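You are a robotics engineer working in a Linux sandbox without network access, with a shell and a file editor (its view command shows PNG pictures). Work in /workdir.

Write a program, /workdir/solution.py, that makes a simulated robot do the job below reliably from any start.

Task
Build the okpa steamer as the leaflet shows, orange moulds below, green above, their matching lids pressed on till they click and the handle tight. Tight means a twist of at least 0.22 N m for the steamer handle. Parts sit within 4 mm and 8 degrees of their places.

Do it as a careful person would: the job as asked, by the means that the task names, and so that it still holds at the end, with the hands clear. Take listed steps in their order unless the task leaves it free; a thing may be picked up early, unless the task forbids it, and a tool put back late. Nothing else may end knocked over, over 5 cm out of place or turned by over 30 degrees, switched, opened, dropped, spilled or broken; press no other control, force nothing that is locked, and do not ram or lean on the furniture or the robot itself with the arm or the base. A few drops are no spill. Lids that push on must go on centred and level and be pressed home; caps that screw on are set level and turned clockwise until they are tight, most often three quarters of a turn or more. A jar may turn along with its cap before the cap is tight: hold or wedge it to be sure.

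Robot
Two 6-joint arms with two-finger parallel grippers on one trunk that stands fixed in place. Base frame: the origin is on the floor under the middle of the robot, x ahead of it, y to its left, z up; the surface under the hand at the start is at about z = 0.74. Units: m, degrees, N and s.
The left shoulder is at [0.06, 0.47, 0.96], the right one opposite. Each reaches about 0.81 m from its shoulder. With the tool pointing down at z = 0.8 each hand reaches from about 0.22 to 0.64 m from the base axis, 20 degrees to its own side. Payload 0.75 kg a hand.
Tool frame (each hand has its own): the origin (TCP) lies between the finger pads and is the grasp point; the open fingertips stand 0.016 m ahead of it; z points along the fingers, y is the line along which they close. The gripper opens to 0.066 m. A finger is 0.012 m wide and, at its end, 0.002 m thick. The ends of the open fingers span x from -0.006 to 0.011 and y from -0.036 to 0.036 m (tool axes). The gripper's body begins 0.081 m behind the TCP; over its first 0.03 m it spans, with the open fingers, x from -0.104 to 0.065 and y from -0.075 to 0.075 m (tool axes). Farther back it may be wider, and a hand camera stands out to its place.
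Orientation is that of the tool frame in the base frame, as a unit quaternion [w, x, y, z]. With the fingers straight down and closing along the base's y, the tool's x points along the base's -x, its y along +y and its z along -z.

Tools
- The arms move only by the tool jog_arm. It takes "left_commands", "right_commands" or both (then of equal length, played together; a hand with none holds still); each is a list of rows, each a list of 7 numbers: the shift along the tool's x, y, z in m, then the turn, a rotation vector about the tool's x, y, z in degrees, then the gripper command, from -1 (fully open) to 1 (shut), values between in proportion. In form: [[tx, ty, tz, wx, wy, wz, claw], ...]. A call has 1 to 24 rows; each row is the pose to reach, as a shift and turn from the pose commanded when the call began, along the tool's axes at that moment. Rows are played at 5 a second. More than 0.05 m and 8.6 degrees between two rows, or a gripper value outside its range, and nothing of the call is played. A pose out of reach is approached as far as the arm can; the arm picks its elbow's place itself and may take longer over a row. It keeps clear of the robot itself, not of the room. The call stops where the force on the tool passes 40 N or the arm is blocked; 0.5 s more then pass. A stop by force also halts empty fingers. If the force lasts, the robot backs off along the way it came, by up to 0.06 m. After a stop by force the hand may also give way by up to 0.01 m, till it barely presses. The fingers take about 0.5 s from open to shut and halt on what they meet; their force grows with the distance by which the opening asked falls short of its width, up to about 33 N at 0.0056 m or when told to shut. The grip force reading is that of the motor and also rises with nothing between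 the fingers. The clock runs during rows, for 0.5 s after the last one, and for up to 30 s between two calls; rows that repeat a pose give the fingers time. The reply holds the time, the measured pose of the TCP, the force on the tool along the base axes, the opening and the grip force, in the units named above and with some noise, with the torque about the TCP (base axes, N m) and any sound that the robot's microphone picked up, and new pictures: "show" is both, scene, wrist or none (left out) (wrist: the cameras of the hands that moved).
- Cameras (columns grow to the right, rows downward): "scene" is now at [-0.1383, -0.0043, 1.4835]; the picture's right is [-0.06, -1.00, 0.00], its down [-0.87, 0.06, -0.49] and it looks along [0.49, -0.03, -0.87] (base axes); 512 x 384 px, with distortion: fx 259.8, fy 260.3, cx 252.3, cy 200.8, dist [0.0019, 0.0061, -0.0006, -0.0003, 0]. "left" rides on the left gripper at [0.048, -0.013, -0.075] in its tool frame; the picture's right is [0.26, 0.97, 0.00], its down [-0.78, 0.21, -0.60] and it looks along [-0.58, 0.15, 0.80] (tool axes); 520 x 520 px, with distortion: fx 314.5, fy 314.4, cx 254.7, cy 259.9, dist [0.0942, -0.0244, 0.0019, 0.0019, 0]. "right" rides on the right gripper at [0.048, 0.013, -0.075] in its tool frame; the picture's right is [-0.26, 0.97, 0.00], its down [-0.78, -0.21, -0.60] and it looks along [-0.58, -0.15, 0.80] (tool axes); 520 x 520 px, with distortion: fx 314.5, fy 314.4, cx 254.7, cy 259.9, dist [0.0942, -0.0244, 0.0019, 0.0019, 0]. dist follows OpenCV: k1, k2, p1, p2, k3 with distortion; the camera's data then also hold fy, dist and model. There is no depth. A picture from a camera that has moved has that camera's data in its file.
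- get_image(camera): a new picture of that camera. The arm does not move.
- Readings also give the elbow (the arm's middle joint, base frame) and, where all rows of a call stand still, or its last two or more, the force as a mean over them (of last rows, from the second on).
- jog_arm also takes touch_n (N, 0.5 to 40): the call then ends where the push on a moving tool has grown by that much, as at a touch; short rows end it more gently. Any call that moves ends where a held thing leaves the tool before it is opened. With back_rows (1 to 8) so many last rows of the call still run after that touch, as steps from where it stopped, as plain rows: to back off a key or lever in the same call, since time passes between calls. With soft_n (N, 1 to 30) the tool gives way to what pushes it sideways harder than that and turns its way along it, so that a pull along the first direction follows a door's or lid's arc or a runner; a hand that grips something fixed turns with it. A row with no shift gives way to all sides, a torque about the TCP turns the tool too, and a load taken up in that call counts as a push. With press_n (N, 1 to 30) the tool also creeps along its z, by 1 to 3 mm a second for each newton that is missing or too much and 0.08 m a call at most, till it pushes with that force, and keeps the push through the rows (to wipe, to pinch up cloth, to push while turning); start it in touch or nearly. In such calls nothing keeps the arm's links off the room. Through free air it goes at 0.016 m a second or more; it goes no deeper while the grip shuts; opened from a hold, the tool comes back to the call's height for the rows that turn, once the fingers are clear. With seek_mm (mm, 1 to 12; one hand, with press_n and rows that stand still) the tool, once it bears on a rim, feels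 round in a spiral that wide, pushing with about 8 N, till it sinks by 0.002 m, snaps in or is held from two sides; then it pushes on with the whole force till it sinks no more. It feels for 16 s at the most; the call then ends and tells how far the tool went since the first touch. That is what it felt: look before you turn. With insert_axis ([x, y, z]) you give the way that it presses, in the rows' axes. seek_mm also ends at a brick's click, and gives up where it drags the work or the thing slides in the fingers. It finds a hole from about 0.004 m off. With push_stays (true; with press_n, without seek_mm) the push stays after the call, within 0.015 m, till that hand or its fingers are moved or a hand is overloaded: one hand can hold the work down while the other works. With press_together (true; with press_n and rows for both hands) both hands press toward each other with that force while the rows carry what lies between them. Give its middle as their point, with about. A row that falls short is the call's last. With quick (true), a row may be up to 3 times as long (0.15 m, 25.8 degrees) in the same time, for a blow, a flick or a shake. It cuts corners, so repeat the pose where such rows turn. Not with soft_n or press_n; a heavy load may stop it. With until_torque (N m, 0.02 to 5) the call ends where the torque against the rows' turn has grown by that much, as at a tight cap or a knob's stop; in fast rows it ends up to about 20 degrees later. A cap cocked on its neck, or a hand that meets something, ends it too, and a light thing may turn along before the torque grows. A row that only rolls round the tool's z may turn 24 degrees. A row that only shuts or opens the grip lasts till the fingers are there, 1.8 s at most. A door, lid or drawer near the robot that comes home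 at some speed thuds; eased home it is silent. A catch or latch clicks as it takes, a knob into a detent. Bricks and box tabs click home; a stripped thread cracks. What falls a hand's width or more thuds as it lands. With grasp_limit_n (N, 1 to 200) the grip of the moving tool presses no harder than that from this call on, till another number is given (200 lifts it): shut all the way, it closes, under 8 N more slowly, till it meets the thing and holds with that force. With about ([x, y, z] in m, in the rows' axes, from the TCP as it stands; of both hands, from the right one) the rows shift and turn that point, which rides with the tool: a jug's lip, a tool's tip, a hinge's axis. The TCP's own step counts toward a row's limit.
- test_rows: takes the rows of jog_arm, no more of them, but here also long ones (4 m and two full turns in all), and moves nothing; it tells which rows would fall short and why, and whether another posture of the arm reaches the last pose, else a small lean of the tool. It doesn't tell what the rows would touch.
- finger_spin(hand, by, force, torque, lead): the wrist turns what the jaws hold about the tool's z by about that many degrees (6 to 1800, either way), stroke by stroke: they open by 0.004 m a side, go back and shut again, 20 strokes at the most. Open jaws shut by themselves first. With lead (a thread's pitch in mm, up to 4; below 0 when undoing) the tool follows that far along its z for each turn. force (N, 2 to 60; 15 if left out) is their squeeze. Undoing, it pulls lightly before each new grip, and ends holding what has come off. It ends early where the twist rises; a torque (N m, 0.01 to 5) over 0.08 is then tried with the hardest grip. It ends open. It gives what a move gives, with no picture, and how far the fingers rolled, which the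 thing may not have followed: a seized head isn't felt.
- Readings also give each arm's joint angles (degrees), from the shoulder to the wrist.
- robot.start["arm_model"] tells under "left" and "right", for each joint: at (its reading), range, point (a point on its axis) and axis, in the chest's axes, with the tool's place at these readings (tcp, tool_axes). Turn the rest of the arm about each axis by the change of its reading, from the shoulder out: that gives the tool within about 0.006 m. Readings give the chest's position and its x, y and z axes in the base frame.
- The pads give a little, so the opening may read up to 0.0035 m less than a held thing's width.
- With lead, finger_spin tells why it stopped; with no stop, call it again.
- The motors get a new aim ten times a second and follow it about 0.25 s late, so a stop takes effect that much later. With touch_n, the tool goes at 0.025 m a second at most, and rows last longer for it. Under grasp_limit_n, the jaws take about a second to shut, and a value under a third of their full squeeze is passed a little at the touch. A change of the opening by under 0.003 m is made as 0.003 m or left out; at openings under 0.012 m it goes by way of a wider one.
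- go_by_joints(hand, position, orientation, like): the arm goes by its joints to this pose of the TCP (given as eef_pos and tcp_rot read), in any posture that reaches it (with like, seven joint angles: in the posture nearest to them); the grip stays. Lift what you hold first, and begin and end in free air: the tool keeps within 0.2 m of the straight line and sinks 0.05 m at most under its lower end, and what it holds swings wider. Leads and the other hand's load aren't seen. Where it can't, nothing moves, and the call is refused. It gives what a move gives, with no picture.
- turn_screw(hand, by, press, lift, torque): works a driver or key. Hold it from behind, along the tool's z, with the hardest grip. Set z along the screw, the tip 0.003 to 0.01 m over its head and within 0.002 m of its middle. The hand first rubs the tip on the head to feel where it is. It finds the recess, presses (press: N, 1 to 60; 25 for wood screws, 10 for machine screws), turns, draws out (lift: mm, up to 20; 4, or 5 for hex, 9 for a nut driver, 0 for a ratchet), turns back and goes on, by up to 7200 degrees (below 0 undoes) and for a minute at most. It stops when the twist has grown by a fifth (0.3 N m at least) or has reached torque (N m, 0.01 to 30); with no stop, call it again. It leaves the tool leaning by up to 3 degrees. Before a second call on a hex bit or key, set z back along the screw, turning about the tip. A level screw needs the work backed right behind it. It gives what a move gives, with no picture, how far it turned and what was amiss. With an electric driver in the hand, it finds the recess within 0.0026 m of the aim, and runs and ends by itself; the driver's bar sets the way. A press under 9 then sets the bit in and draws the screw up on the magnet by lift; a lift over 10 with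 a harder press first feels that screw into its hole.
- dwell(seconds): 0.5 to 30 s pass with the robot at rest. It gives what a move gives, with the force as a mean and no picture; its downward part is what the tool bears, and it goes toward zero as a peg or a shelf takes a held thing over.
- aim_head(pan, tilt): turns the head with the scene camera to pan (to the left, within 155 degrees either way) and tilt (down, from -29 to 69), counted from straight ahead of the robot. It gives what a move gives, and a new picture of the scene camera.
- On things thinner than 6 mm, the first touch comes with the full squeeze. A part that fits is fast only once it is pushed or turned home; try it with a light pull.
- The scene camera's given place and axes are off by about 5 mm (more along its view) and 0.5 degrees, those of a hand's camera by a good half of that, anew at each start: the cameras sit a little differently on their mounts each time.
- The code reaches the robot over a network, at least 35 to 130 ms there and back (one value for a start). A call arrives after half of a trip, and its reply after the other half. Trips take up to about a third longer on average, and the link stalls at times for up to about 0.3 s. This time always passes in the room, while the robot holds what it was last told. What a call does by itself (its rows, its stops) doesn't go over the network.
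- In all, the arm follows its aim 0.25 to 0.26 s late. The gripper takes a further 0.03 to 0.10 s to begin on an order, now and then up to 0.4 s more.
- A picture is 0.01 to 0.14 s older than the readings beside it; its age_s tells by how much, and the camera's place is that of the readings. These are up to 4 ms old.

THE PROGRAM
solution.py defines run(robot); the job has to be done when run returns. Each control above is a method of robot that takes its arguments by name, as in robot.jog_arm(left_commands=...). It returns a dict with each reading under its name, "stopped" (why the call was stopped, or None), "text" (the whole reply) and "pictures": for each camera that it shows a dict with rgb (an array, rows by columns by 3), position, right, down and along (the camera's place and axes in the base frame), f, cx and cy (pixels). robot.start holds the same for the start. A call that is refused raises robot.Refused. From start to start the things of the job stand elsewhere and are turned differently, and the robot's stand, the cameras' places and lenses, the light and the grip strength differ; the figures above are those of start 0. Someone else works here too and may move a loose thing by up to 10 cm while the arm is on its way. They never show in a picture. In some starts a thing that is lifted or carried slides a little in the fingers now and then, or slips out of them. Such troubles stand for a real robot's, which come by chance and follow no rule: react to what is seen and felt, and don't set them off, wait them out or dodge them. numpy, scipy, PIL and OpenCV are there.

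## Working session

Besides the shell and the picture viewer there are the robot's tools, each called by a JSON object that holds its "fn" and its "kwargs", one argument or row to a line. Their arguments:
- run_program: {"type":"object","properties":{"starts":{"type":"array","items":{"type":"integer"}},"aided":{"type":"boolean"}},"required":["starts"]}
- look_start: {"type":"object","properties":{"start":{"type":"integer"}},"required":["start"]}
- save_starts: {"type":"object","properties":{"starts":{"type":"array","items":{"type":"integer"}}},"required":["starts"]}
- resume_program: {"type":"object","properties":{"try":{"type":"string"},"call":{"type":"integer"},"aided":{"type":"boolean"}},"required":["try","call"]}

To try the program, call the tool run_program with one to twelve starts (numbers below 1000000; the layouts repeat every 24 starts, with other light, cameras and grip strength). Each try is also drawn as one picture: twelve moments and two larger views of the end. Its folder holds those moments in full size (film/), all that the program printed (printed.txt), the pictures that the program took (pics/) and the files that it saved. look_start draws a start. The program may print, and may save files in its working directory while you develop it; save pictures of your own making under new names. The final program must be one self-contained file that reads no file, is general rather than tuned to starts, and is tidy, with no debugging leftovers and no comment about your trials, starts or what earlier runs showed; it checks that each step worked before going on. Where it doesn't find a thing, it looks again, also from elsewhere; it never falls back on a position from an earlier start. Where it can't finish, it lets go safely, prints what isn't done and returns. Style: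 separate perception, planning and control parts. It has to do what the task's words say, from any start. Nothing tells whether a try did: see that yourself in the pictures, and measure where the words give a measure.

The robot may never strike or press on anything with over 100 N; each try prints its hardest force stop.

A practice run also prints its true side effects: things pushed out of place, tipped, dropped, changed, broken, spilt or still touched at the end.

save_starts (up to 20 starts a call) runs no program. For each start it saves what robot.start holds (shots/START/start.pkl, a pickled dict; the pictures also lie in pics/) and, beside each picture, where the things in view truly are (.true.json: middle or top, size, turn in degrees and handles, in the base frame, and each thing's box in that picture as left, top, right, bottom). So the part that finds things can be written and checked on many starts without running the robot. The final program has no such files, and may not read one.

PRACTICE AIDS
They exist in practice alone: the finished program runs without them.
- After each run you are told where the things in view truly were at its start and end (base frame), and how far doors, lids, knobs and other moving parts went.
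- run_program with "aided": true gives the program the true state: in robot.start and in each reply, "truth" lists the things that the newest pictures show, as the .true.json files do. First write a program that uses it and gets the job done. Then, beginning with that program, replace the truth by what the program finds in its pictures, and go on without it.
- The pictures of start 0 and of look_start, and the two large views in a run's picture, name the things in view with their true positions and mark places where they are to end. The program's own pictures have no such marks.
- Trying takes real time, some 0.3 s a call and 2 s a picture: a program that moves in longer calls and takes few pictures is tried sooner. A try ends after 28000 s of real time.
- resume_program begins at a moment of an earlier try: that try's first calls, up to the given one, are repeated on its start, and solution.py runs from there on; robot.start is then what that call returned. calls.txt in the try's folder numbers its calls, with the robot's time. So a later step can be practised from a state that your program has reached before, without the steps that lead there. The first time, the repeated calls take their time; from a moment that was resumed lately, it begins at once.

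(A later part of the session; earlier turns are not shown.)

```bash
cd /workdir && sed -n 621,1180p solution.py
```

```text
            if score > 0.12 and NEAREST_PART < place[0] + offset[0] < 0.8:
                found.append((score, pose(p=place) @ rest))
    best, rated = [], []
    for _, T in sorted(found, key=lambda f: -f[0]):
        if len(best) < 10 and all(gap(shape, T, shape, other) > shape.radius for other in best):
            best.append(T)
    for T in best:
        score, slid = view.slide(shape, tint, back @ T, 4)
        fit = view.fit(shape, tint, slid, turned(resting_doubt(shape, T), back[:3, :3]), (4, 3, 2, 2), others)
        if fit and fit.share > 0.6:
            rated.append(((score + fit.quality) / 2, camera @ fit.T))
    return sorted(rated, key=lambda f: -f[0])


def gap(shape, T, other, place):
    """The level distance between the middles of two parts."""
    return norm((carry(T, shape.middle) - carry(place, other.middle))[:2])


def resting_doubt(shape, T):
    """How sure the pose of a part is that has only just been spotted on the table."""
    if shape is FOOT:
        return spread((0.012, 0.012, 0.002), (0.15 * DEG, 0.15 * DEG, 1 * DEG))
    if shape is TIER:
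        return spread((0.012, 0.012, 0.003), (1.5 * DEG, 1.5 * DEG, 6 * DEG))
    if shape in (SPACER, HANDLE) and tilt_of(T) < 45 * DEG:
        return spread((0.012, 0.012, 0.005), 2 * DEG)
    return spread((0.012, 0.012, 0.005), 11 * DEG)


class Part:
    """A part of the steamer.  Its local pose is in the base frame, or in the tool's frame while it is held."""

    def __init__(self, kind, index):
        self.kind, self.index = kind, index
        self.shape, self.tint, _ = KINDS[kind]
        self.local = self.holder = self.bearer = self.lid = None
        self.confirmed = self.built = False

    @property
    def known(self):
        return self.local is not None

    @property
    def T(self):
        return self.holder.now @ self.local if self.holder else self.local

    @property
    def middle(self):
        return carry(self.T, self.shape.middle)

    def could_move(self, change):
        """A held part may turn about the pads, but it hardly shifts between them."""
        return not self.holder or norm((lever(carry(self.holder.now, PAD) - self.T[:3, 3]) @ change)[:3]) < 0.008


class Mounting:
    """How an arm differs from its readings: joint offsets, the seat of its base, the seat of its camera."""

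    def __init__(self, side, index):
        self.side, self.index = side, index
        self.offsets, self.base, self.camera = np.zeros(6), pose(p=SHOULDER[side]), CAMERA_MOUNT[side]
        self.frame = pose()
        self.q, self.width = np.zeros(6), FULL_OPENING

    def read(self, reply):
        self.q, self.width = read_joints(self.side, reply), reply[self.side + "_grip_width"]

    @property
    def now(self):
        return self.tool(self.q)

    def correct(self, change):
        self.offsets = self.offsets + change[:6]
        self.base = nudge(self.base, change[6:9], change[9:12])
        self.camera = nudge(self.camera, change[12:15], change[15:])
        self.frame = self.base @ pose(p=-SHOULDER[self.side])

    def tool(self, q):
        return self.frame @ forward(self.side, q + self.offsets)[0]

    def joints(self, T):
        """The readings at which the tool truly is at T; None where the arm cannot go."""
        q = backward(self.side, inverse(self.frame) @ T)
        if q is not None:
            q = q - self.offsets
            if np.all(q > JOINT_LOW) and np.all(q < JOINT_HIGH):
                return q
        return None

    def sensitivity(self, q, point):
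        """How a point that rides with the camera moves with each of the eighteen errors."""
        tool = self.tool(q)
        eye = (tool @ self.camera)[:3, 3]
        return np.hstack([jacobian(self.side, q + self.offsets, point), lever(point - self.base[:3, 3]),
                          lever(point - eye) @ np.kron(np.eye(2), tool[:3, :3])])


class World:
    """The poses of the parts and the errors of both arms, kept together in one Kalman filter."""

    FIRST_DOUBT = np.r_[np.array([1.2, 0.7, 0.7, 2.5, 2.5, 2.5]) * DEG, [3 * MM] * 3, [0.4 * DEG] * 3,
                        [0.4 * MM] * 3, [0.15 * DEG] * 3]
    GRIP_DOUBT = spread(np.array([2.5, 0.7, 2.5]) * MM, np.array([1.5, 5, 1.5]) * DEG)
    GOOD_FIT = 0.55

    def __init__(self):
        self.mountings = {side: Mounting(side, np.arange(18) + 18 * k) for k, side in enumerate(SIDES)}
        kinds = [kind for kind, (_, _, count) in KINDS.items() for _ in range(count)]
        self.parts = [Part(kind, np.arange(6) + 36 + 6 * k) for k, kind in enumerate(kinds)]
        self.foot = self.parts[0]
        self.P = np.diag(np.r_[self.FIRST_DOUBT, self.FIRST_DOUBT, np.ones(6 * len(kinds))] ** 2)

    def read(self, reply):
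        for mounting in self.mountings.values():
            mounting.read(reply)

    def known(self):
        return [part for part in self.parts if part.known]

    def lying_about(self):
        return [part for part in self.known() if not part.holder]

    def built(self):
        return [part for part in self.parts if part.built]

    def loose(self):
        return [part for part in self.lying_about() if not part.built]

    def foreseen(self, part):
        """The world as it will be at this part's turn: the steamer grown, and the earlier parts gone."""
        later, steamer, order = copy.copy(self), copy.copy(self.foot), list(KINDS).index
        steamer.shape = FULL_STEAMER if order(part.kind) > order("spacer") else HALF_STEAMER
        later.parts = [steamer] + [other for other in self.parts if other.built or other.shape is TIER
                                   or order(other.kind) >= order(part.kind)]
        return later

    def with_tier_at(self, point):
        """The world with room kept free for a tier."""
        other, tier = copy.copy(self), Part("tier", None)
        other.parts, tier.local = self.parts + [tier], pose(p=point)
        return other

    def moulds_in(self, tier):
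        return [part for part in self.built() if part.shape is MOULD and part.bearer is tier]

    def twist(self, parts):
        """How far round the post these parts stand from the orange moulds, on average."""
        def phase(some):
            x, y, _ = np.array([part.middle - self.foot.middle for part in some]).T
            return np.exp(3j * np.arctan2(y, x)).sum()

        return np.angle(phase(parts) / phase([part for part in self.built() if part.tint == "orange"])) / 3

    def missing(self, kind):
        return [part for part in self.parts if part.kind == kind and not part.known]

    def put(self, part, local, doubt):
        """Start a part's estimate afresh."""
        part.local = local
        self.P[part.index, :] = self.P[:, part.index] = 0
        self.P[np.ix_(part.index, part.index)] = doubt

    def forget(self, part):
        part.local, part.holder, part.confirmed, part.built = None, None, False, False

    def loosen(self, parts, doubt):
        """Allow for a movement of these parts as one body, about the origin of the first."""
        G = np.zeros((len(self.P), 6))
        for part in parts:
            G[part.index] = lever(part.local[:3, 3] - parts[0].local[:3, 3])
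        self.P += G @ doubt @ G.T

    def unsettle(self, spun=None, spin=7 * DEG):
        """Allow for what a touch does to the steamer: it shifts, its tiers rock and its moulds slide.

        A tier whose lid has just been let go may also spin round the post.
        """
        leeway = {FOOT: spread(np.array([1, 1, 0]) * MM, np.array([0, 0, 1]) * DEG),
                  TIER: spread(0.15 * MM, np.array([0.7, 0.7, 1.2]) * DEG), MOULD: spread(0.5 * MM, 0.4 * DEG)}
        for part in self.built():
            if part.shape in leeway:
                self.loosen(self.with_load(part), leeway[part.shape] + spread(0, UP * spin * (part is spun)))

    def with_load(self, part):
        return [part] + [above for other in self.built() if other.bearer is part for above in self.with_load(other)]

    def build_in(self, part, bearer, T, play):
        """A part has gone into its seat at T, which ties it to its bearer."""
        H = self.dependence(part) - lever(T[:3, 3] - bearer.T[:3, 3]) @ self.dependence(bearer)
        noise = spread(np.array([play, play, MM]), np.array([1.5, 1.5, 60]) * DEG)
        self.update(part, H, difference(spun_like(part.shape, T, part.T), part.T), noise)
        part.built, part.bearer = True, bearer
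        if part.shape is LID:
            bearer.lid = part
        if part.lid:
            self.forget(part.lid)
            self.put(part.lid, raised(part.T, MOULD.height - PLUG), spread(3 * MM, 3 * DEG))
            part.lid.confirmed = True
            self.build_in(part.lid, part, part.lid.T, play)

    def take(self, part, mounting, height):
        """The jaws have shut on a part at this height on its axis, and have centred it between them.

        They also set it straight, but a part that was far askew may have followed only part of the way.
        """
        grip = inverse(mounting.now) @ part.T
        held = carry(grip, UP * height) * [1, 0, 1]
        askew = np.sign(grip[1, 2]) * max(abs(grip[1, 2]) - 4 * DEG, 0) / 2
        R = rot_between(grip[:3, 2], unit(unit(grip[:3, 2] * [1, 0, 1]) + [0, askew, 0])) @ grip[:3, :3]
        turns = np.array([np.r_[0, 0, 0, R[:, 2]] * 3 * DEG, np.r_[0, 0, 0, np.cross(R[:, 2], [0, askew, 0])]])
        G = lever(-R[:, 2] * height)
        self.put(part, pose(R, held - R[:, 2] * height), G @ (self.GRIP_DOUBT + turns.T @ turns) @ G.T)
        part.holder = mounting

    def let_go(self, part):
        F = np.eye(len(self.P))
        F[part.index] = self.dependence(part)
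        self.P = F @ self.P @ F.T
        part.local, part.holder = part.T, None

    def dependence(self, part):
        """How a part's pose in the base frame moves with the filter's state."""
        H = np.zeros((6, len(self.P)))
        H[:, part.index] = np.eye(6)
        if part.holder:
            H[:, part.index] = np.kron(np.eye(2), part.holder.now[:3, :3])
            H[:, part.holder.index[:12]] = part.holder.sensitivity(part.holder.q, part.T[:3, 3])[:, :12]
        return H

    def update(self, part, H, miss, noise):
        """Take in a measurement.  A part that is only a guess so far changes nothing but itself."""
        gain = np.linalg.solve(H @ self.P @ H.T + noise, H @ self.P).T
        if not part.confirmed:
            gain *= np.isin(np.arange(len(gain)), part.index)[:, None]
        change, kept = gain @ miss, np.eye(len(gain)) - gain @ H
        self.P = kept @ self.P @ kept.T + gain @ noise @ gain.T
        for mounting in self.mountings.values():
            mounting.correct(change[mounting.index])
        for other in self.known():
            other.local = nudge(other.local, *change[other.index].reshape(2, 3))

    def in_the_way(self, camera, part=None):
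        back = inverse(camera)
        return [(other.shape, back @ other.T, bool(part and part.tint and part.tint == other.tint))
                for other in self.known() if other is not part]

    def observe(self, shot, parts):
        """Fit these parts in a hand camera's picture.  Tells of each that should show how well it did, or 0."""
        index = shot.mounting.index
        self.P[index, index] += (0.015 * self.FIRST_DOUBT) ** 2
        shown = {part: self.observe_part(shot, part) for part in parts}
        return {part: seen for part, seen in shown.items() if seen is not None}

    def observe_part(self, shot, part):
        """Only a clear fit from close by may show a loose part far from where it is expected."""
        camera, shape = shot.camera, part.shape
        expected = inverse(camera) @ part.T
        middle = carry(expected, shape.middle)
        if norm(middle) > 0.55 or np.abs(middle[:2]).max() > 0.85 * middle[2] + shape.size:
            return None
        others = self.in_the_way(camera, part)
        *_, outward, share = shot.outline(shape, expected, others)
        if share < (0.2 if part.confirmed else 0.45) or len(outward) < 15:
            return None
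        H = self.dependence(part)
        H[:, shot.mounting.index] -= shot.mounting.sensitivity(shot.q, part.T[:3, 3])
        doubt = H @ self.P @ H.T
        may_jump = part.confirmed and not part.built and norm(middle) < 0.26 and share > 0.4
        options = [(0, None, None, 0, 0)]
        for more in (0, resting_doubt(shape, part.T) + spread(0, 4 * DEG))[:1 + may_jump]:
            if max(option[0] for option in options) < 0.72:
                for fit in shot.locate(shape, part.tint, expected, turned(doubt + more, camera[:3, :3].T), others):
                    miss, noise = fit.measurement(shape, camera, part.T)
                    noise += spread(0, UP * (len(self.moulds_in(part)) == len(TIER.holes)))  # its holes are covered
                    surprise = miss @ np.linalg.solve(doubt + noise, miss)
                    needed = self.GOOD_FIT + (surprise > 30) * (0.1 if may_jump and part.could_move(miss) else 1)
                    if fit.quality > needed and fit.share > 0.6 * share:
                        merit = fit.quality * min(fit.share / share, 1) ** 0.2 - 0.003 * min(surprise, 30)
                        options.append((merit, miss, noise, surprise, fit.quality))
        _, miss, noise, surprise, quality = max(options, key=lambda option: option[0])
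        if miss is None:
            return 0 if share > 0.5 else None
        if surprise > 30:
            self.loosen([part], spread(2 * norm(miss[:3]), 2 * norm(miss[3:])))
        self.update(part, H, miss, noise)
        return quality

    def is_gone(self, mould, shots):
        """Whether pictures of the steamer lack a mould: its outline and its lid's, or else its colour."""
        fits = [shot.shown[part] for shot in shots for part in (mould, mould.lid) if part in shot.shown]
        tinted = [point for shot in shots for point in shot.tinted(
            MOULD, mould.tint, inverse(shot.camera) @ mould.T, self.in_the_way(shot.camera, mould))]
        return (len(fits) > 1 and np.mean(fits) < 0.3) or (len(tinted) > 15 and np.mean(tinted) < 0.65)

    def is_free(self, shape, T):
        return all(gap(shape, T, other.shape, other.T) > 0.75 * (shape.radius + other.shape.radius)
                   for other in self.lying_about())

    def spot(self, picture):
        """Search the scene camera's picture for missing large parts.  For the handle it only gives leads."""
        view, camera, leads = View(picture), stated_camera(picture), []
        for kind in filter(self.missing, ("foot", "tier", "handle")):
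            shape = KINDS[kind][0]
            for score, T in scan(view, camera, kind, resting_poses(shape)):
                if score > 0.55 and self.missing(kind) and self.is_free(shape, T):
                    if shape is HANDLE:
                        leads.append((kind, carry(T, shape.middle)))
                    else:
                        part = self.missing(kind)[0]
                        self.put(part, T, resting_doubt(shape, T))
                        part.confirmed = True
        return leads

    def finds(self, shots, kind, rests):
        """Where a kind of part seems to be: clear finds at once, and the doubtful ones last, best first."""
        doubtful = []
        for shot in shots if rests else ():
            for score, T in scan(shot, shot.camera, kind, rests, self.in_the_way(shot.camera)):
                if score > 0.65:
                    yield T, shot
                elif score > 0.45:
                    doubtful.append((score, T, shot))
        yield from (find[1:] for find in sorted(doubtful, key=lambda find: -find[0]))

    def search(self, shots, kinds):
        """Search pictures of the hands' cameras for missing parts: as they were laid out, and then fallen.

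        Gives the finds that were not borne out but deserve a closer look, best first: (kind, point).
        """
        leads = []
        for fallen, kind in itertools.product((False, True), kinds):
            shape, tried = KINDS[kind][0], []
            for T, shot in self.finds(shots, kind, resting_poses(shape, fallen)) if self.missing(kind) else ():
                if self.is_free(shape, T) and sum(gap(shape, T, shape, other) < 0.015 for other in tried) < 2:
                    tried.append(T)
                    support = self.try_out(self.missing(kind)[0], T, sorted(shots, key=lambda other: other is not shot))
                    if not self.missing(kind):
                        break
                    if support and all(norm(carry(T, shape.middle) - point) > 0.05 for _, _, point in leads):
                        leads.append((support, kind, carry(T, shape.middle)))
        return [lead[1:] for lead in sorted(leads, key=lambda lead: -lead[0]) if self.missing(lead[1])]

    def try_out(self, part, T, shots):
        """Take a find for true if the pictures agree on it, and it stays at its height.  Gives its best fit."""
        level, margin = lowest(part.shape, T), 0.15 if part.tint in ("orange", "green") else 0.42
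        for _ in range(2):
            self.put(part, T, resting_doubt(part.shape, T))
            votes, good = {}, []
            for shot in shots:
                if len(votes) <= 2 * len(good) + 1:
                    votes.update((shot, quality) for quality in self.observe(shot, [part]).values())
                    good = list(filter(None, votes.values()))
            rests = min(level, TABLE) - 0.012 < lowest(part.shape, part.T) < max(level, TABLE + BOARD) + 0.01
            agreed = len(good) >= 0.6 * len(votes) and sum(good) > self.GOOD_FIT * len(good) + margin
            part.confirmed = agreed and rests and part.middle[0] > NEAREST_PART
            if part.confirmed or not good:
                break
            T, shots = part.T, sorted(shots, key=lambda shot: -votes.get(shot, 0))
        if not part.confirmed:
            self.forget(part)
        return max(good, default=0)

    def follow_steamer(self, shots):
        """Search pictures for the steamer's top tier, or its bare foot, and move all its parts along."""
        steamer = self.built()
        top = max((part for part in steamer if part.shape in (FOOT, TIER)), key=lambda part: part.T[2, 3])
        for shot in shots:
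            for _, T in scan(shot, shot.camera, top.kind, resting_poses(top.shape), level=top.T[2, 3]):
                if gap(top.shape, T, top.shape, top.T) < 0.16:
                    before = [part.local for part in steamer]
                    shift = pose(rot_z(yaw_of(spun_like(top.shape, T, top.T))), np.r_[T[:2, 3], top.T[2, 3]])
                    shift = shift @ inverse(pose(rot_z(yaw_of(top.T)), top.T[:3, 3]))
                    for part in steamer:
                        part.local = shift @ part.local
                    self.loosen(steamer, spread((0.008, 0.008, 0), (0, 0, 4 * DEG)))
                    votes = [vote for other in shots for vote in self.observe(other, steamer).values()]
                    if np.count_nonzero(votes) >= max(2, 0.6 * len(votes)):
                        return True
                    for part, local in zip(steamer, before):
                        part.local = local
        return False


class Shot(View):
    """A picture that a hand's camera has just taken, with the hands blanked out."""

    def __init__(self, world, side, picture):
        super().__init__(picture)
        self.mounting = world.mountings[side]
        self.q, self.shown = self.mounting.q, {}
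        for hand in world.mountings.values():
            for corners in finger_blocks(hand.width) if hand.side == side else hand_blocks(hand.side, hand.width):
                self.hide(carry(inverse(self.camera) @ hand.now, corners))

    @property
    def camera(self):
        return self.mounting.tool(self.q) @ self.mounting.camera


def stated_camera(picture):
    U, _, V = np.linalg.svd(np.column_stack([picture["right"], picture["down"], picture["along"]]))
    return pose(U @ V, picture["position"])


class Tabletop(View):
    """The scene camera's picture, asked where the table is bare and flat."""

    def __init__(self, picture):
        super().__init__(picture)
        self.back = inverse(stated_camera(picture))
        gx, gy = gradients(cv2.GaussianBlur(np.log(self.rgb + 14), (0, 0), 1.0))
        self.steps = np.sqrt((gx * gx + gy * gy).sum(axis=2))

    def bare(self, point, radius):
        patch = point + surface_points(np.array([[0, 0], [radius + 0.015, 0]]), 0.004)
        return np.percentile(sample(self.steps, self.project(carry(self.back, patch))[None]), 97) < 0.04


# ======================================================================================================
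# Planning
# ======================================================================================================

class Room:
    """Tells how near a hand, and what it holds, comes to the furniture, the parts and the rest of the robot."""

    FACES = np.array([[0, 1, 2], [4, 5, 6], [0, 1, 4], [1, 2, 5], [2, 3, 6], [3, 0, 7]])
    BETWEEN_HANDS = 0.025

    def __init__(self, world, side, opening, without=(), load=None, floor=TABLE + BOARD, other_hand=()):
        things = np.vstack([carry(part.T, part.shape.surface) for part in world.lying_about() if part not in without]
                           + [TRUNK_FRONT])
        corners = np.array(hand_blocks(opposite(side), FULL_OPENING))
        hand = np.unique(((corners[:, None] + corners[:, :, None]) / 2).reshape(-1, 3), axis=0)
        self.points = np.vstack([things] + [carry(T, hand) for T in other_hand])
        self.margins = np.where(np.arange(len(self.points)) < len(things), 0, self.BETWEEN_HANDS)
        blocks = np.array(hand_blocks(side, opening))
        a, b, c = blocks[:, self.FACES].transpose(2, 0, 1, 3)
        normals = unit(np.cross(b - a, c - a))
        normals *= np.sign((normals * (a - blocks.mean(axis=1, keepdims=True))).sum(axis=2, keepdims=True))
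        self.normals, self.levels = normals.reshape(-1, 3), (normals * a).sum(axis=2).ravel()
        self.corners, self.load = blocks.reshape(-1, 3), load
        self.floors = np.where(self.corners[:, 2] > 0, floor, TABLE + BOARD)

    def clearance(self, T):
        _, y, z = carry(T, self.corners).T
        nearest = min((z - self.floors).min(), y.min() - WALL, 0.05)
        local = carry(inverse(T), self.points)
        close = (np.abs(local - [-0.02, 0, -0.105]) - [0.125, 0.115, 0.16]).max(axis=1) < self.margins
        if close.any():
            outside = (local[close] @ self.normals.T - self.levels).reshape(close.sum(), -1, len(self.FACES))
            nearest = min(nearest, (outside.max(axis=2).min(axis=1) - self.margins[close]).min())
        if self.load:
            shape, grip = self.load.shape, self.load.local
            x, y, z = (carry(inverse(grip), local) - shape.middle).T
            outside = np.maximum(np.hypot(x, y) - shape.radius, np.abs(z) - shape.height / 2) - self.margins
            nearest = min(nearest, outside.min(), lowest(shape, T @ grip) - TABLE - BOARD)
        return nearest


def backed(T, distance):
    """T drawn back between the jaws: along the fingers, or more steeply where these lie flat."""
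    steeper = max(np.arctan2(-T[2, 0], -T[2, 2]) - 35 * DEG, 0)
    return T @ pose(p=-distance * rot_y(steeper)[:, 2])


def joint_path(start, end, share=1.0):
    """Steps in joint space that suit the arm's speed and the limits on a row."""
    turn = np.abs(end - start)
    count = int(max(turn.max() / (4.6 * DEG), turn[:3].sum() / (3.6 * DEG), turn.sum() / (9 * DEG)) / share) + 1
    return list(np.linspace(start, end, count + 1)[1:])


def straight_path(mounting, start, end, step):
    d = difference(end, start)
    count = int(max(norm(d[:3]) / step, norm(d[3:]) / (300 * DEG * step), 0)) + 1
    path = [mounting.joints(blend(start, end, (k + 1) / count)) for k in range(count)]
    return None if any(q is None for q in path) else path


def route(mounting, room, start, end):
    """The lowest way between two postures that keeps clear, else the clearest: (clearance lacking, legs)."""
    ends = [mounting.tool(q) for q in (start, end)]
    slack = [room.clearance(T) - 3 * MM for T in ends]

    def over(q, T, height):
        inward = unit((SHOULDER[mounting.side] - T[:3, 3]) * [1, 1, 0])
        lifted = (mounting.joints(nudge(T, UP * max(height - T[2, 3], 0) + inward * pull))
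                  for pull in (0, 0.02, 0.05, 0.1))
        return next((found for found in lifted if found is not None), q)

    def shortfall(q):
        T = mounting.tool(q)
        wanted = min(0.022, *(s + 0.15 * norm((T - end)[:3, 3]) for s, end in zip(slack, ends)))
        return wanted - room.clearance(T)

    options = []
    for height in TABLE + np.array([0, 0.09, 0.12, 0.15, 0.18, 0.21, 0.24, 0.28, 0.33]):
        stops = [start, over(start, ends[0], height), over(end, ends[1], height), end]
        legs = [(a, b) for a, b in zip(stops, stops[1:]) if np.abs(a - b).max() > 1e-6] or [(start, end)]
        worst = max(shortfall(q) for a, b in legs for q in joint_path(a, b, 0.5))
        options.append((worst, [joint_path(a, b) for a, b in legs]))
        if worst <= 0:
            break
    return min(options, key=lambda option: option[0])


def strain(q):
    """How awkward a posture is: stretched out, with a straight wrist, or twisted."""
    if q is None:
        return np.inf
    q = q / DEG
    return ((max(q[1] - 64, 0) / 4) ** 2 + (max(60 - q[2], 0) / 20) ** 2 + (max(22 - q[4], 0) / 10) ** 2
            + (q[3] / 90) ** 2 + (q[5] / 150) ** 2 + (max(q[2] - 138, 0) / 8) ** 2
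            + (max(q[4] - 110, 0) / 8) ** 2)


def viewpoint(mounting, room, point, distance, yaw, lean):
    """A posture from which the hand's camera sees the point just below the fingertips."""
    sight = mounting.camera[:3, :3] @ unit(np.array([0, -0.3, 1]))
    options = []
    for turn, tip, farther in itertools.product(np.arange(-60, 61, 15) * DEG, np.arange(-30, 31, 10) * DEG,
                                                (0, 0.04, 0.08, 0.13)):
        R = leaning(yaw + turn, lean + tip)
        T = pose(R, point - R @ (mounting.camera[:3, 3] + sight * (distance + farther)))
        q = mounting.joints(T)
        options.append((0.3 * strain(q) + (turn / 0.5) ** 2 + (tip / 0.35) ** 2 + 8 * farther, T, q))
    for _, T, q in sorted(options, key=lambda option: option[0]):
        if q is not None and room.clearance(T) > 0.03:
            return q
    return None


def bearing(side, point):
    """The yaw from an arm's shoulder to a point."""
    x, y, _ = point - SHOULDER[side]
    return np.arctan2(y, x)


# ---- Grips and transfers -----------------------------------------------------------------------------

class Hold:
    """Where on its axis a shape is gripped, its width there, and how the hand may slant from the axis.

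    A slant is a lean in the plane between the jaws, and a roll out of it.  The rough slants serve only
    to get hold of a part that lies awkwardly, and to put it down again.
    """

    LEANS = (0, 15, 25, 35, 40, 45, 50, 55, 60, 70, 80, 90, 135, -25, -45, -60, -90)

    def __init__(self, height, width, weight, lean, rough_lean, roll):
        self.height, self.width, self.weight = height * MM, width * MM, weight
        slants = [(angle, 0) for angle in self.LEANS if abs(angle) <= lean]
        rough = itertools.product(np.arange(30, rough_lean + 1, 4), np.arange(-roll, roll + 1, 10))
        self.slants, self.rough = np.array(slants) * DEG, np.array(slants + list(rough)) * DEG
        self.opening = min(self.width + 0.022, FULL_OPENING)
        self.release = min(self.width + 0.014, FULL_OPENING)

    def fits(self, width):
        return -0.005 < width - self.width < 0.003
```

```bash
cd /workdir && sed -n 1181,1730p solution.py
```

```text
    def tool(self, spin, lean, roll=0):
        R = rot_z(spin) @ rot([roll, 0, 0]) @ leaning(0, lean)
        return pose(R, UP * self.height - R @ PAD)


HOLDS = {TIER: Hold(16, 26, 1.5, 55, 54, 0), MOULD: Hold(37, 54.1, 0.3, 135, 70, 0),
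         LID: Hold(19.8, 17.5, 0.1, 50, 74, 10), SPACER: Hold(37, 22, 0.4, 90, 146, 10),
         HANDLE: Hold(57.5, 35, 0.4, 90, 146, 20)}
SPINS = np.arange(24) * 15 * DEG
RELAY_COST = 5.0  # a part goes by way of the table where the direct way costs this much more


class Seat:
    """Where a part belongs: over a point of the part that bears it, or on the table.

    The part is lined up within the play, goes straight down from the entry height, and is pressed home
    by the pushes, each on top of the last.
    """

    def __init__(self, bearer, offset, entry, play, pushes, like=None):
        self.bearer, self.offset, self.entry, self.play, self.pushes = bearer, offset, entry, play, pushes
        self.like = like

    @property
    def T(self):
        if self.bearer is None:
            return self.offset
        R = rot_between(UP, self.bearer.T[:3, 2]) @ rot_z(yaw_of(self.like.T if self.like else self.offset))
        return pose(R, (self.bearer.T @ self.offset)[:3, 3])


def levelled(T):
    """The pose of a lying part, spun about its axis so that its y is level."""
    if tilt_of(T) < 45 * DEG or tilt_of(T) > 135 * DEG:
        return T
    return T @ pose(rot_z(np.arctan2(T[2, 1], T[2, 0])))


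def stance_cost(mounting, room, T, lift):
    """How ill a pose of the tool suits gripping or releasing, with the ways up and back from it."""
    if T[2, 2] > -0.3 or abs(T[2, 1]) > 0.5 or mounting.joints(T) is None:
        return np.inf
    ways = (T, backed(T, 0.06), raised(T, lift))
    cost = max(strain(mounting.joints(way)) for way in ways)
    if cost > 8:
        return np.inf
    clear = min(room.clearance(way) for way in ways + (backed(T, 0.025), raised(T, lift / 2)))
    return cost + (max(0.009 - clear, 0) / 0.004) ** 2 if clear > -0.002 else np.inf


def stances(world, side, part, T, slants, opening, lift):
    """The cost of holding a part at T, for each slant and spin of the hand."""
    hold, T = HOLDS[part.shape], levelled(T)
    room = Room(world, side, opening, [part], floor=min(lowest(part.shape, T), TABLE + BOARD))
    return np.array([[stance_cost(world.mountings[side], room, T @ hold.tool(spin, *slant), lift) for spin in SPINS]
                     for slant in slants]) + slants ** 2 @ [[0.3], [20]]


def pick_stances(world, side, part, T):
    return stances(world, side, part, T, HOLDS[part.shape].slants, HOLDS[part.shape].opening, 0.04)


def put_stances(world, side, part, seat):
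    return stances(world, side, part, seat.T, HOLDS[part.shape].slants, HOLDS[part.shape].release, seat.entry + 0.02)


def rough_stances(world, side, part):
    return stances(world, side, part, part.T, HOLDS[part.shape].rough, HOLDS[part.shape].opening, 0.04)


def linked(shape, picks, puts):
    """The cost of each grip for a carry: the hand may spin between as far as the part looks the same."""
    period = 8 if len(shape.holes) else 1
    return picks + np.tile(puts.reshape(len(puts), -1, period).min(axis=1), len(SPINS) // period)


def plan_grip(world, side, part, seat):
    """The best pose of the tool, in the part's frame, for taking it to a seat, or with no seat just for
    getting hold of it.  None if there is none."""
    hold = HOLDS[part.shape]
    if seat:
        costs = linked(part.shape, pick_stances(world, side, part, part.T), put_stances(world, side, part, seat))
    else:
        costs = rough_stances(world, side, part)
    i, j = np.unravel_index(costs.argmin(), costs.shape)
    if np.isinf(costs[i, j]):
        return None
    return inverse(part.T) @ levelled(part.T) @ hold.tool(SPINS[j], *hold.rough[i])


def plan_reach(world, part):
    """The arm that best gets hold of a part in any way: (cost, side)."""
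    return min((rough_stances(world, side, part).min(), side) for side in SIDES)


def plan_spin(world, part, seat):
    """How a held part is best spun about its axis in its seat: (cost, spin)."""
    room = Room(world, part.holder.side, HOLDS[part.shape].release, floor=TABLE)
    tools = {spin: seat.T @ pose(rot_z(spin)) @ inverse(part.local)
             for spin in np.arange(0, 360, 120 if len(part.shape.holes) else 5) * DEG}
    return min((stance_cost(part.holder, room, T, seat.entry + 0.02), spin) for spin, T in tools.items())


def plan_next(world, parts, seats):
    """Match parts to seats.  Gives the part to go first, its seat, the arm to take it there, and what that
    costs more than with the part lying well.  A part that lies astray on the steamer goes before the others."""
    parts = [part for part in parts if norm((part.middle - world.foot.middle)[:2]) < FOOT.radius] or parts
    picks = {(part, side): pick_stances(world, side, part, part.T) for part in parts for side in SIDES}
    puts = {(seat, side): put_stances(world, side, parts[0], seat) for seat in seats for side in SIDES}
    best = {(part, seat): min((linked(part.shape, picks[part, side], puts[seat, side]).min(), side) for side in SIDES)
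            for part in parts for seat in seats}
    count = min(len(parts), len(seats))
    matches = [list(zip(some, order)) for some in itertools.combinations(parts, count)
               for order in itertools.permutations(seats, count)]
    match = min(matches, key=lambda pairs: sum(min(best[pair][0], RELAY_COST + 5) for pair in pairs))
    part, seat = min(match, key=lambda pair: best[pair][0])
    cost, side = best[part, seat]
    return part, seat, side, cost - min(20, *(puts[seat, side].min() for side in SIDES))


def shut_in(world, part):
    """Whether the growing steamer is going to keep the hands from a part."""
    later = world.foreseen(part)
    return (all(pick_stances(later, side, part, part.T).min() > 4 for side in SIDES)
            and plan_reach(later, part)[0] > plan_reach(world, part)[0] + 3)


def blocker(world, part):
    """A loose part that keeps the hands from this one and can be taken away; else None."""
    for other in world.loose():
        cleared = copy.copy(world)
        cleared.parts = [rest for rest in world.parts if rest is not other]
        if (other is not part and norm(other.middle - part.middle) < 0.22
                and np.isfinite(plan_reach(cleared, part)[0] + plan_reach(world, other)[0])):
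            return other
    return None


def table_spots(shape, parts):
    """Places for a shape on the table: (point, distance from the farther shoulder, gap to each of the parts)."""
    surfaces = [carry(part.T, part.shape.surface) for part in parts]
    for x, y in itertools.product(np.arange(SURE_TABLE + 0.63 * shape.size, 0.63 - shape.size, 0.02),
                                  np.arange(-0.5, 0.51, 0.02)):
        spot = np.array([x, y, TABLE])
        gaps = np.array([np.hypot(*(points - spot).T[:2]).min() for points in surfaces]) - shape.size
        yield spot, max(norm((spot - SHOULDER[side])[:2]) for side in SIDES), gaps


def free_spots(world, part, bare):
    """Free places on the table, well within the reach of both arms: (cost, point), the best first."""
    others, chosen = [other for other in world.lying_about() if other is not part], []
    spots = [(5 * far + 10 * max(0.04 - gaps.min(), 0) + 2 * (not bare(spot, part.shape.size)), spot)
             for spot, far, gaps in table_spots(part.shape, others) if gaps.min() > 0.006]
    for cost, spot in sorted(spots, key=lambda option: option[0]):
        if all(norm(spot - other) > 0.06 for _, other in chosen):
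            chosen.append((cost, spot))
    return chosen


def plan_clearing(world, tier):
    """The place for a tier between the arms from which the fewest small parts have to go: (point, parts)."""
    others, options = [other for other in world.lying_about() if other is not tier], [(np.inf, None, [])]
    for spot, far, gaps in table_spots(TIER, others):
        parts = list(itertools.compress(others, gaps < 0.008))
        if far < 0.72 and not any(part.built or part.shape is TIER for part in parts):
            options.append((len(parts) + far, spot, parts))
    return min(options, key=lambda option: option[0])[1:]


def plan_stop(world, part, seat, bare):
    """Where a held part is best put on the table, to go on to a seat later; None if nowhere.

    A lid or a mould that is held at a flat slant may be set down on its edge, and then drops flat.
    The handle, which topples easily, is rather laid than stood up.
    """
    shape, later, best = part.shape, world.foreseen(part), (np.inf, None)
    puts = {side: put_stances(world, side, part, seat) for side in SIDES}
    for cost, spot in free_spots(world, part, bare)[:12]:
        across = rot_z(bearing(part.holder.side, spot))[:, 1]
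        for rest in resting_poses(shape) + resting_poses(shape, fallen=True) * (shape in (MOULD, SPACER)):
            stops = []
            for tip in np.array([0, 8, 16, 24] if shape in (LID, MOULD) and rest[2, 2] == 1 else [0]) * DEG:
                T = pose(rot(tip * across), spot) @ rest
                stop = Seat(None, raised(T, TABLE - lowest(shape, T)), 0.012, 5 * MM, [1])
                stops.append((cost + 8 * tip + plan_spin(world, part, stop)[0], stop))
            total, stop = min(stops, key=lambda option: option[0])
            total += 3 * (shape is HANDLE and rest[2, 2] == 1)
            if total < best[0]:
                total += min(20, *(linked(shape, pick_stances(later, side, part, pose(p=spot) @ rest),
                                          puts[side]).min() for side in SIDES))
                best = min(best, (total, stop), key=lambda option: option[0])
    return best[1]


def hole_seats(world, tier):
    """The holes of a tier that are still empty."""
    seats = [Seat(tier, pose(p=(x, y, PLATE - BEAD)), BEAD, 1.5 * MM, [2]) for x, y in TIER.holes]
    return [seat for seat in seats if all(gap(MOULD, seat.T, MOULD, mould.T) > 0.03 for mould in world.moulds_in(tier))]


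def way_up(world, part):
    """How far a part has to go straight up to be free; from the post, that is over its tip."""
    threaded = part.shape is not FOOT and gap(part.shape, part.T, FOOT, world.foot.T) < 0.008
    return max(0.035, (TABLE + FOOT.height + 0.01 - part.T[2, 3]) * threaded)


def plan_tier_yaw(world, mould):
    """The yaw of the tiers at which the arms, and above all the one near this mould, get at the holes best."""
    near = min(SIDES, key=lambda side: norm(mould.middle - SHOULDER[side]))

    def cost(angle):
        seat = Seat(world.foot, pose(p=rot_z(angle - yaw_of(world.foot.T)) @ [HOLE_CIRCLE, 0, 0.012]), BEAD, 0, [])
        return min(min(put_stances(world, side, mould, seat).min() + 2 * (side != near) for side in SIDES), 30)

    yaws = np.arange(0, 120, 20) * DEG
    return yaws[np.argmin([sum(cost(yaw + k * 120 * DEG) for k in range(3)) for yaw in yaws])]


def plan_stroke(world, side, handle):
    """The longest clockwise stroke that a hand can give the handle: (cost, lean, first spin, last spin)."""
    hold, mounting = HOLDS[HANDLE], world.mountings[side]
    room = Room(world, side, hold.release, [handle])
    spins = bearing(side, handle.middle) + np.arange(90, -91, -5) * DEG
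    options = [(np.inf, 0, 0, 0)]
    for lean in np.arange(0, 66, 5) * DEG:
        tools = [pose(p=handle.T[:3, 3]) @ hold.tool(spin, lean) for spin in spins]
        fine = [stance_cost(mounting, room, T, 0.01) < 2 for T in tools]
        for good, group in itertools.groupby(range(len(spins)), fine.__getitem__):
            group = list(group)
            if good and len(group) > 4:
                options.append((1 / (spins[group[0]] - spins[group[-1]]) + lean, lean, *spins[[group[0], group[-1]]]))
    return min(options)


def tier_seat(foot, yaw=0.0, like=None):
    height = COLLAR + (TIER.height + SPACER.height) * (like is not None)
    return Seat(foot, pose(rot_z(yaw), UP * height), FOOT.height - height, 0.8 * MM, [2], like)


def spacer_seat(foot):
    height = COLLAR + TIER.height
    return Seat(foot, pose(p=UP * height), FOOT.height - height, 0.8 * MM, [2])


def handle_seat(foot):
    """Where the handle rests before it is turned: on the start of the thread."""
    height = COLLAR + 2 * TIER.height + SPACER.height + THREAD
    return Seat(foot, pose(p=UP * height), FOOT.height - height, 0.5 * MM, [4])


def lid_seat(mould):
    return Seat(mould, pose(p=UP * (MOULD.height - PLUG)), PLUG, 1.2 * MM, [8, 8, 3])


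# ======================================================================================================
# Control
# ======================================================================================================

class Setback(Exception):
    """A step did not work out, and has to be looked at and tried again."""


class BadGrip(Setback):
    """A part cannot be put in its seat the way it is held."""


class NoClick(BadGrip):
    """A lid has been pressed on in vain."""


class SteamerMoved(Setback):
    """The steamer does not show where it should."""


class Servo:
    """How far the soft joints of an arm rest from their aims, through sag, friction and loads."""

    STIFFNESS = np.array([100, 240, 230, 52, 120, 10.0])

    def __init__(self, side):
        self.side = side

    def give(self, q, force):
        """How far the joints give way while the pads exert this force."""
        return jacobian(self.side, q, carry(forward(self.side, q)[0], PAD))[:3].T @ force / self.STIFFNESS

    def slack(self, q):
        """The sag of each joint, and the half width of the band in which friction holds it."""
        T, axes, _ = forward(self.side, q)
        fore = np.sin(q[1] + q[2])
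        both = fore + np.sin(q[1] + UPPER_BEND)
        along, across = np.cross(T[:3, 2], -UP) @ axes.T, np.cross(T[:3, 0], -UP) @ axes.T
        sag = np.array([0, 0.75 * both, 0.53 * fore, 0, 0, -0.55 * across[5]]) + along * [0, 0.19, 0.06, 0.57, 0.41, 0]
        return sag * DEG, np.array([0.28, max(0.52 * both - 0.09, 0.15), 0.41 + 0.1 * fore, 0.14, 0.14, 0.35]) * DEG

    def aim(self, q, heading=0, weight=0):
        """The aim at which the joints come to q, moving the way of heading and bearing a weight."""
        sag, band = self.slack(q)
        return q - sag + heading * band + self.give(q, UP * weight)


class Arm:
    """One arm with its gripper."""

    STILL = np.array([0.05, 0.07, 0.08, 0.2, 0.15, 0.4]) * DEG
    NO_LIMIT = 200  # N of squeeze

    def __init__(self, robot, world, side):
        self.robot, self.world, self.side = robot, world, side
        self.mounting, self.servo = world.mountings[side], Servo(side)
        self.other = world.mountings[opposite(side)]
        self.heading, self.trim, self.opening = np.zeros(6), np.zeros(6), FULL_OPENING
        self.aimed, self.aim_known = self.servo.aim(self.q), False
        self.reply, self.clicked = None, False

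    @property
    def q(self):
        return self.mounting.q

    @property
    def tool(self):
        return self.mounting.now

    @property
    def part(self):
        return next((part for part in self.world.parts if part.holder is self.mounting), None)

    @property
    def claw(self):
        return float(np.clip(1 - 2 * self.opening / FULL_OPENING, -1, 1))

    def room(self, other_hand=()):
        return Room(self.world, self.side, max(self.mounting.width, self.opening), load=self.part,
                    other_hand=[self.other.now, *other_hand])

    def swing(self, q):
        """Let the robot take the arm to a posture by itself; after that its aim is known exactly."""
        aim = self.servo.aim(q)
        T = forward(self.side, aim)[0]
        x, y, z, w = Rotation.from_matrix(T[:3, :3]).as_quat()
        like = np.insert(aim * JOINT_SIGNS[self.side] / DEG, 2, 0)
        self.world.read(self.robot.go_by_joints(hand=self.side, position=T[:3, 3].tolist(),
                                                orientation=[w, x, y, z], like=like.tolist()))
        self.aimed, self.aim_known, self.heading = aim, True, np.zeros(6)

    def within_rows(self, start, end):
        """Aims up to the end that are at most a row apart."""
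        d = difference(forward(self.side, end)[0], forward(self.side, start)[0])
        if norm(d[:3]) < 0.047 and norm(d[3:]) < 8 * DEG:
            return [end]
        return self.within_rows(start, (start + end) / 2) + self.within_rows((start + end) / 2, end)

    def send(self, aims):
        """Play aims as rows.  Tells whether all of them were played."""
        steps = [step for a, b in zip([self.aimed] + aims, aims) for step in self.within_rows(a, b)]
        while steps:
            back, rows = inverse(forward(self.side, self.aimed)[0]), []
            for aim in steps[:24]:
                T = back @ forward(self.side, aim)[0]
                turn = rotvec(T[:3, :3]) / DEG
                if rows and norm(turn - rows[-1][3:6]) > 8.5:
                    break
                rows.append([*T[:3, 3].tolist(), *turn.tolist(), self.claw])
            self.aimed, steps = steps[len(rows) - 1], steps[len(rows):]
            if not self.take_in(self.robot.jog_arm(**{self.side + "_commands": rows}, show="none")):
                return False
        return True

    def take_in(self, reply):
        """Read the reply to a move.  Tells whether that went through."""
        self.world.read(reply)
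        self.reply = reply
        self.clicked |= any(sound in reply["text"] for sound in ("click", "snap"))
        if reply["stopped"] or "out of reach" in reply["text"]:
            self.aimed, self.aim_known = self.servo.aim(self.q), False
            return False
        return True

    def check_grip(self):
        if self.part and not HOLDS[self.part.shape].fits(self.mounting.width):
            raise Setback(f"the {self.part.kind} has slipped out of the grip")

    def follow(self, legs, rest=0, press=0):
        """Move along legs of joint angles, ahead of sag and friction, and pressing down with a force."""
        aims, before = [], self.q
        weight = (HOLDS[self.part.shape].weight if self.part else 0) - press
        for leg in legs:
            moving = np.abs(np.array(leg) - before).max(axis=0) > self.STILL
            self.heading = self.heading * moving
            for k, q in enumerate(leg):
                step = q - before
                turns = moving & (np.abs(step) > 0.005 * DEG) & (np.sign(step) != self.heading)
                self.heading = np.where(turns, np.sign(step), self.heading)
                if k == 0 and turns[:3].any():
                    aims.append(self.servo.aim(before, 0.7 * self.heading, weight) + self.trim)
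                aims.append(self.servo.aim(q, self.heading, weight) + self.trim)
                before = q
        if not self.send(aims + aims[-1:] * rest):
            raise Setback("the arm was stopped")
        self.check_grip()
        return before - self.q

    def route(self, q):
        if q is None:
            raise Setback("the hand cannot reach where it should go")
        return route(self.mounting, self.room(), self.q, q)

    def travel(self, q):
        """Go through free air.  An arm that ends far from where it should has lost track of its aim."""
        self.trim = np.zeros(6)
        if np.abs(self.follow(self.route(q)[1])).max() > 2 * DEG or not self.aim_known:
            self.swing(q)

    def line(self, T, step=0.008, rest=0, press=0):
        path = straight_path(self.mounting, self.tool, T, step)
        if path is None:
            raise Setback("the hand cannot go straight to where it should")
        return self.follow([path], rest, press)

    def leave(self, T):
        """Go straight up or back to T.

        As far as the reach calls for it, the way bends toward the shoulder; at worst the arm just lifts.
        """
        inward = unit((SHOULDER[self.side] - T[:3, 3]) * [1, 1, 0])
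        paths = (straight_path(self.mounting, self.tool, nudge(T, inward * pull), 0.008)
                 for pull in (0, 0.005, 0.01, 0.02, 0.035))
        self.follow([next(filter(None, paths), joint_path(self.q, self.q - [0, 8 * DEG, 0, 0, 0, 0]))])

    def settle(self, T, across, upright=1.5 * MM, point=PAD, tries=5):
        """Correct the joints till a point of the tool is where it would be at T."""
        for _ in range(tries):
            off = carry(T, point) - carry(self.tool, point)
            if norm(off[:2]) < across and abs(off[2]) < upright and norm(difference(T, self.tool)[3:]) < DEG:
                return
            self.trim = self.trim + np.clip(0.3 * self.line(T, 0.004, rest=1), -0.15 * DEG, 0.15 * DEG)

    def push(self, force):
        """Add a downward push of the pads to the present aim."""
        change = self.servo.give(self.q, -UP * force)
        if not self.send([self.aimed + change * share for share in (0.4, 0.7, 1)]):
            raise Setback("the arm was stopped")

    def relax(self):
        """Stay in place without pushing."""
        self.heading, self.trim = np.zeros(6), np.zeros(6)
        self.send(list(np.linspace(self.aimed, self.servo.aim(self.q), 4)[1:]))

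    def set_opening(self, opening, gently=False):
        """Open or shut the jaws.  Gently, the squeeze comes and goes by stages and gives the work no jolt."""
        if gently and opening:
            self.squeeze(10, 3)
        self.opening = min(opening, FULL_OPENING)
        if not gently:
            self.send([self.aimed] * 2)
        elif opening:
            self.squeeze(self.NO_LIMIT)
        else:
            self.squeeze(7, 16, self.NO_LIMIT)

    def squeeze(self, *limits):
        for limit in limits:
            rows = {self.side + "_commands": [[0, 0, 0, 0, 0, 0, self.claw]]}
            self.take_in(self.robot.jog_arm(**rows, grasp_limit_n=limit, show="none"))

    def withdraw(self):
        """Draw the open jaws back from a part; they open fully with the next move."""
        self.leave(backed(self.tool, 0.06))
        self.opening = FULL_OPENING


# ---- Looking and fetching ----------------------------------------------------------------------------

# Poses of the left tool (x, y, z, yaw and lean in degrees); the right one's are their mirror images.
HOME = (0.30, 0.46, 1.02, -10, 10)
SURVEY = [(0.40, 0.55, 1.00, -15, -30), (0.55, 0.45, 1.00, -90, -30), (0.45, 0.35, 1.00, -60, -30),
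          (0.45, 0.40, 1.00, 15, -30), (0.40, 0.15, 0.97, -15, -20), (0.40, 0.15, 0.97, -45, -20),
          (0.30, 0.15, 1.00, -90, -30)]
SURVEY_SHIFTS = [(0, 0, 0, 0, 0), (-0.03, 0.04, 0, 15, 0), (0.03, 0.02, 0.02, -15, 10)]


def posture(side, x, y, z, yaw, lean):
    sign = 1 if side == "left" else -1
    return backward(side, pose(leaning(sign * yaw * DEG, lean * DEG), (x, sign * y, z)))


class Hands:
    """What the two arms do together: keep out of each other's way, look about and pick parts up."""

    def __init__(self, robot):
        self.robot, self.world = robot, World()
        self.world.read(robot.start)
        self.arms = {side: Arm(robot, self.world, side) for side in SIDES}
        self.shifts = itertools.cycle(SURVEY_SHIFTS)
        for side, mounting in self.world.mountings.items():
            mounting.camera = measure_mount(side, robot.start)

    def partner(self, arm):
        return self.arms[arm.other.side]

    def nearest(self, point):
        return self.arms[min(SIDES, key=lambda side: norm(point - SHOULDER[side]))]

    def go_home(self, arm):
        home = posture(arm.side, *HOME)
        if np.abs(home - arm.q).max() > 3 * DEG:
            arm.travel(home)

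    def move(self, arm, q, further=()):
        """Take an arm to a posture, once the other is out of the way of that and of further tool poses."""
        apart = Room(self.world, arm.side, FULL_OPENING, self.world.parts, floor=0, other_hand=[arm.other.now])
        ways = [arm.mounting.tool(step) for leg in arm.route(q)[1] for step in leg[::2]]
        if min(apart.clearance(T) for T in [*ways, arm.mounting.tool(q), *further]) < 0.012:
            self.go_home(self.partner(arm))
        arm.travel(q)

    def shots(self, arms):
        rows = {arm.side + "_commands": [[0, 0, 0, 0, 0, 0, arm.claw]] for arm in arms}
        reply = self.robot.jog_arm(**rows, show="wrist")
        pictures = dict(reply["pictures"])
        for arm in arms:
            arm.take_in(reply)
        for arm in arms:
            arm.check_grip()
            if arm.side not in pictures:
                pictures.update(self.robot.get_image(camera=arm.side)["pictures"])
        return [Shot(self.world, arm.side, pictures[arm.side]) for arm in arms]

    def look(self, arms, parts):
        """Take new pictures.  Tells of each part that should show whether any of them shows it."""
        shown = {}
        for shot in self.shots(arms):
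            for part, seen in self.world.observe(shot, list(dict.fromkeys(parts))).items():
                shown[part] = max(seen, shown.get(part, 0))
        return shown

    def scene(self):
        for arm in self.arms.values():
            self.go_home(arm)
        return self.robot.aim_head(pan=0, tilt=52)["pictures"]["scene"]

    def views(self, arm, point, distance, turns, lean=15 * DEG):
        """Pictures of a point from several sides."""
        shots = []
        for turn in np.array(turns) * DEG * (1 if arm.side == "left" else -1):
            q = viewpoint(arm.mounting, arm.room(), point, distance, bearing(arm.side, point) + turn, lean)
            shots += self.view_from(arm, q) if q is not None else []
        return shots
```

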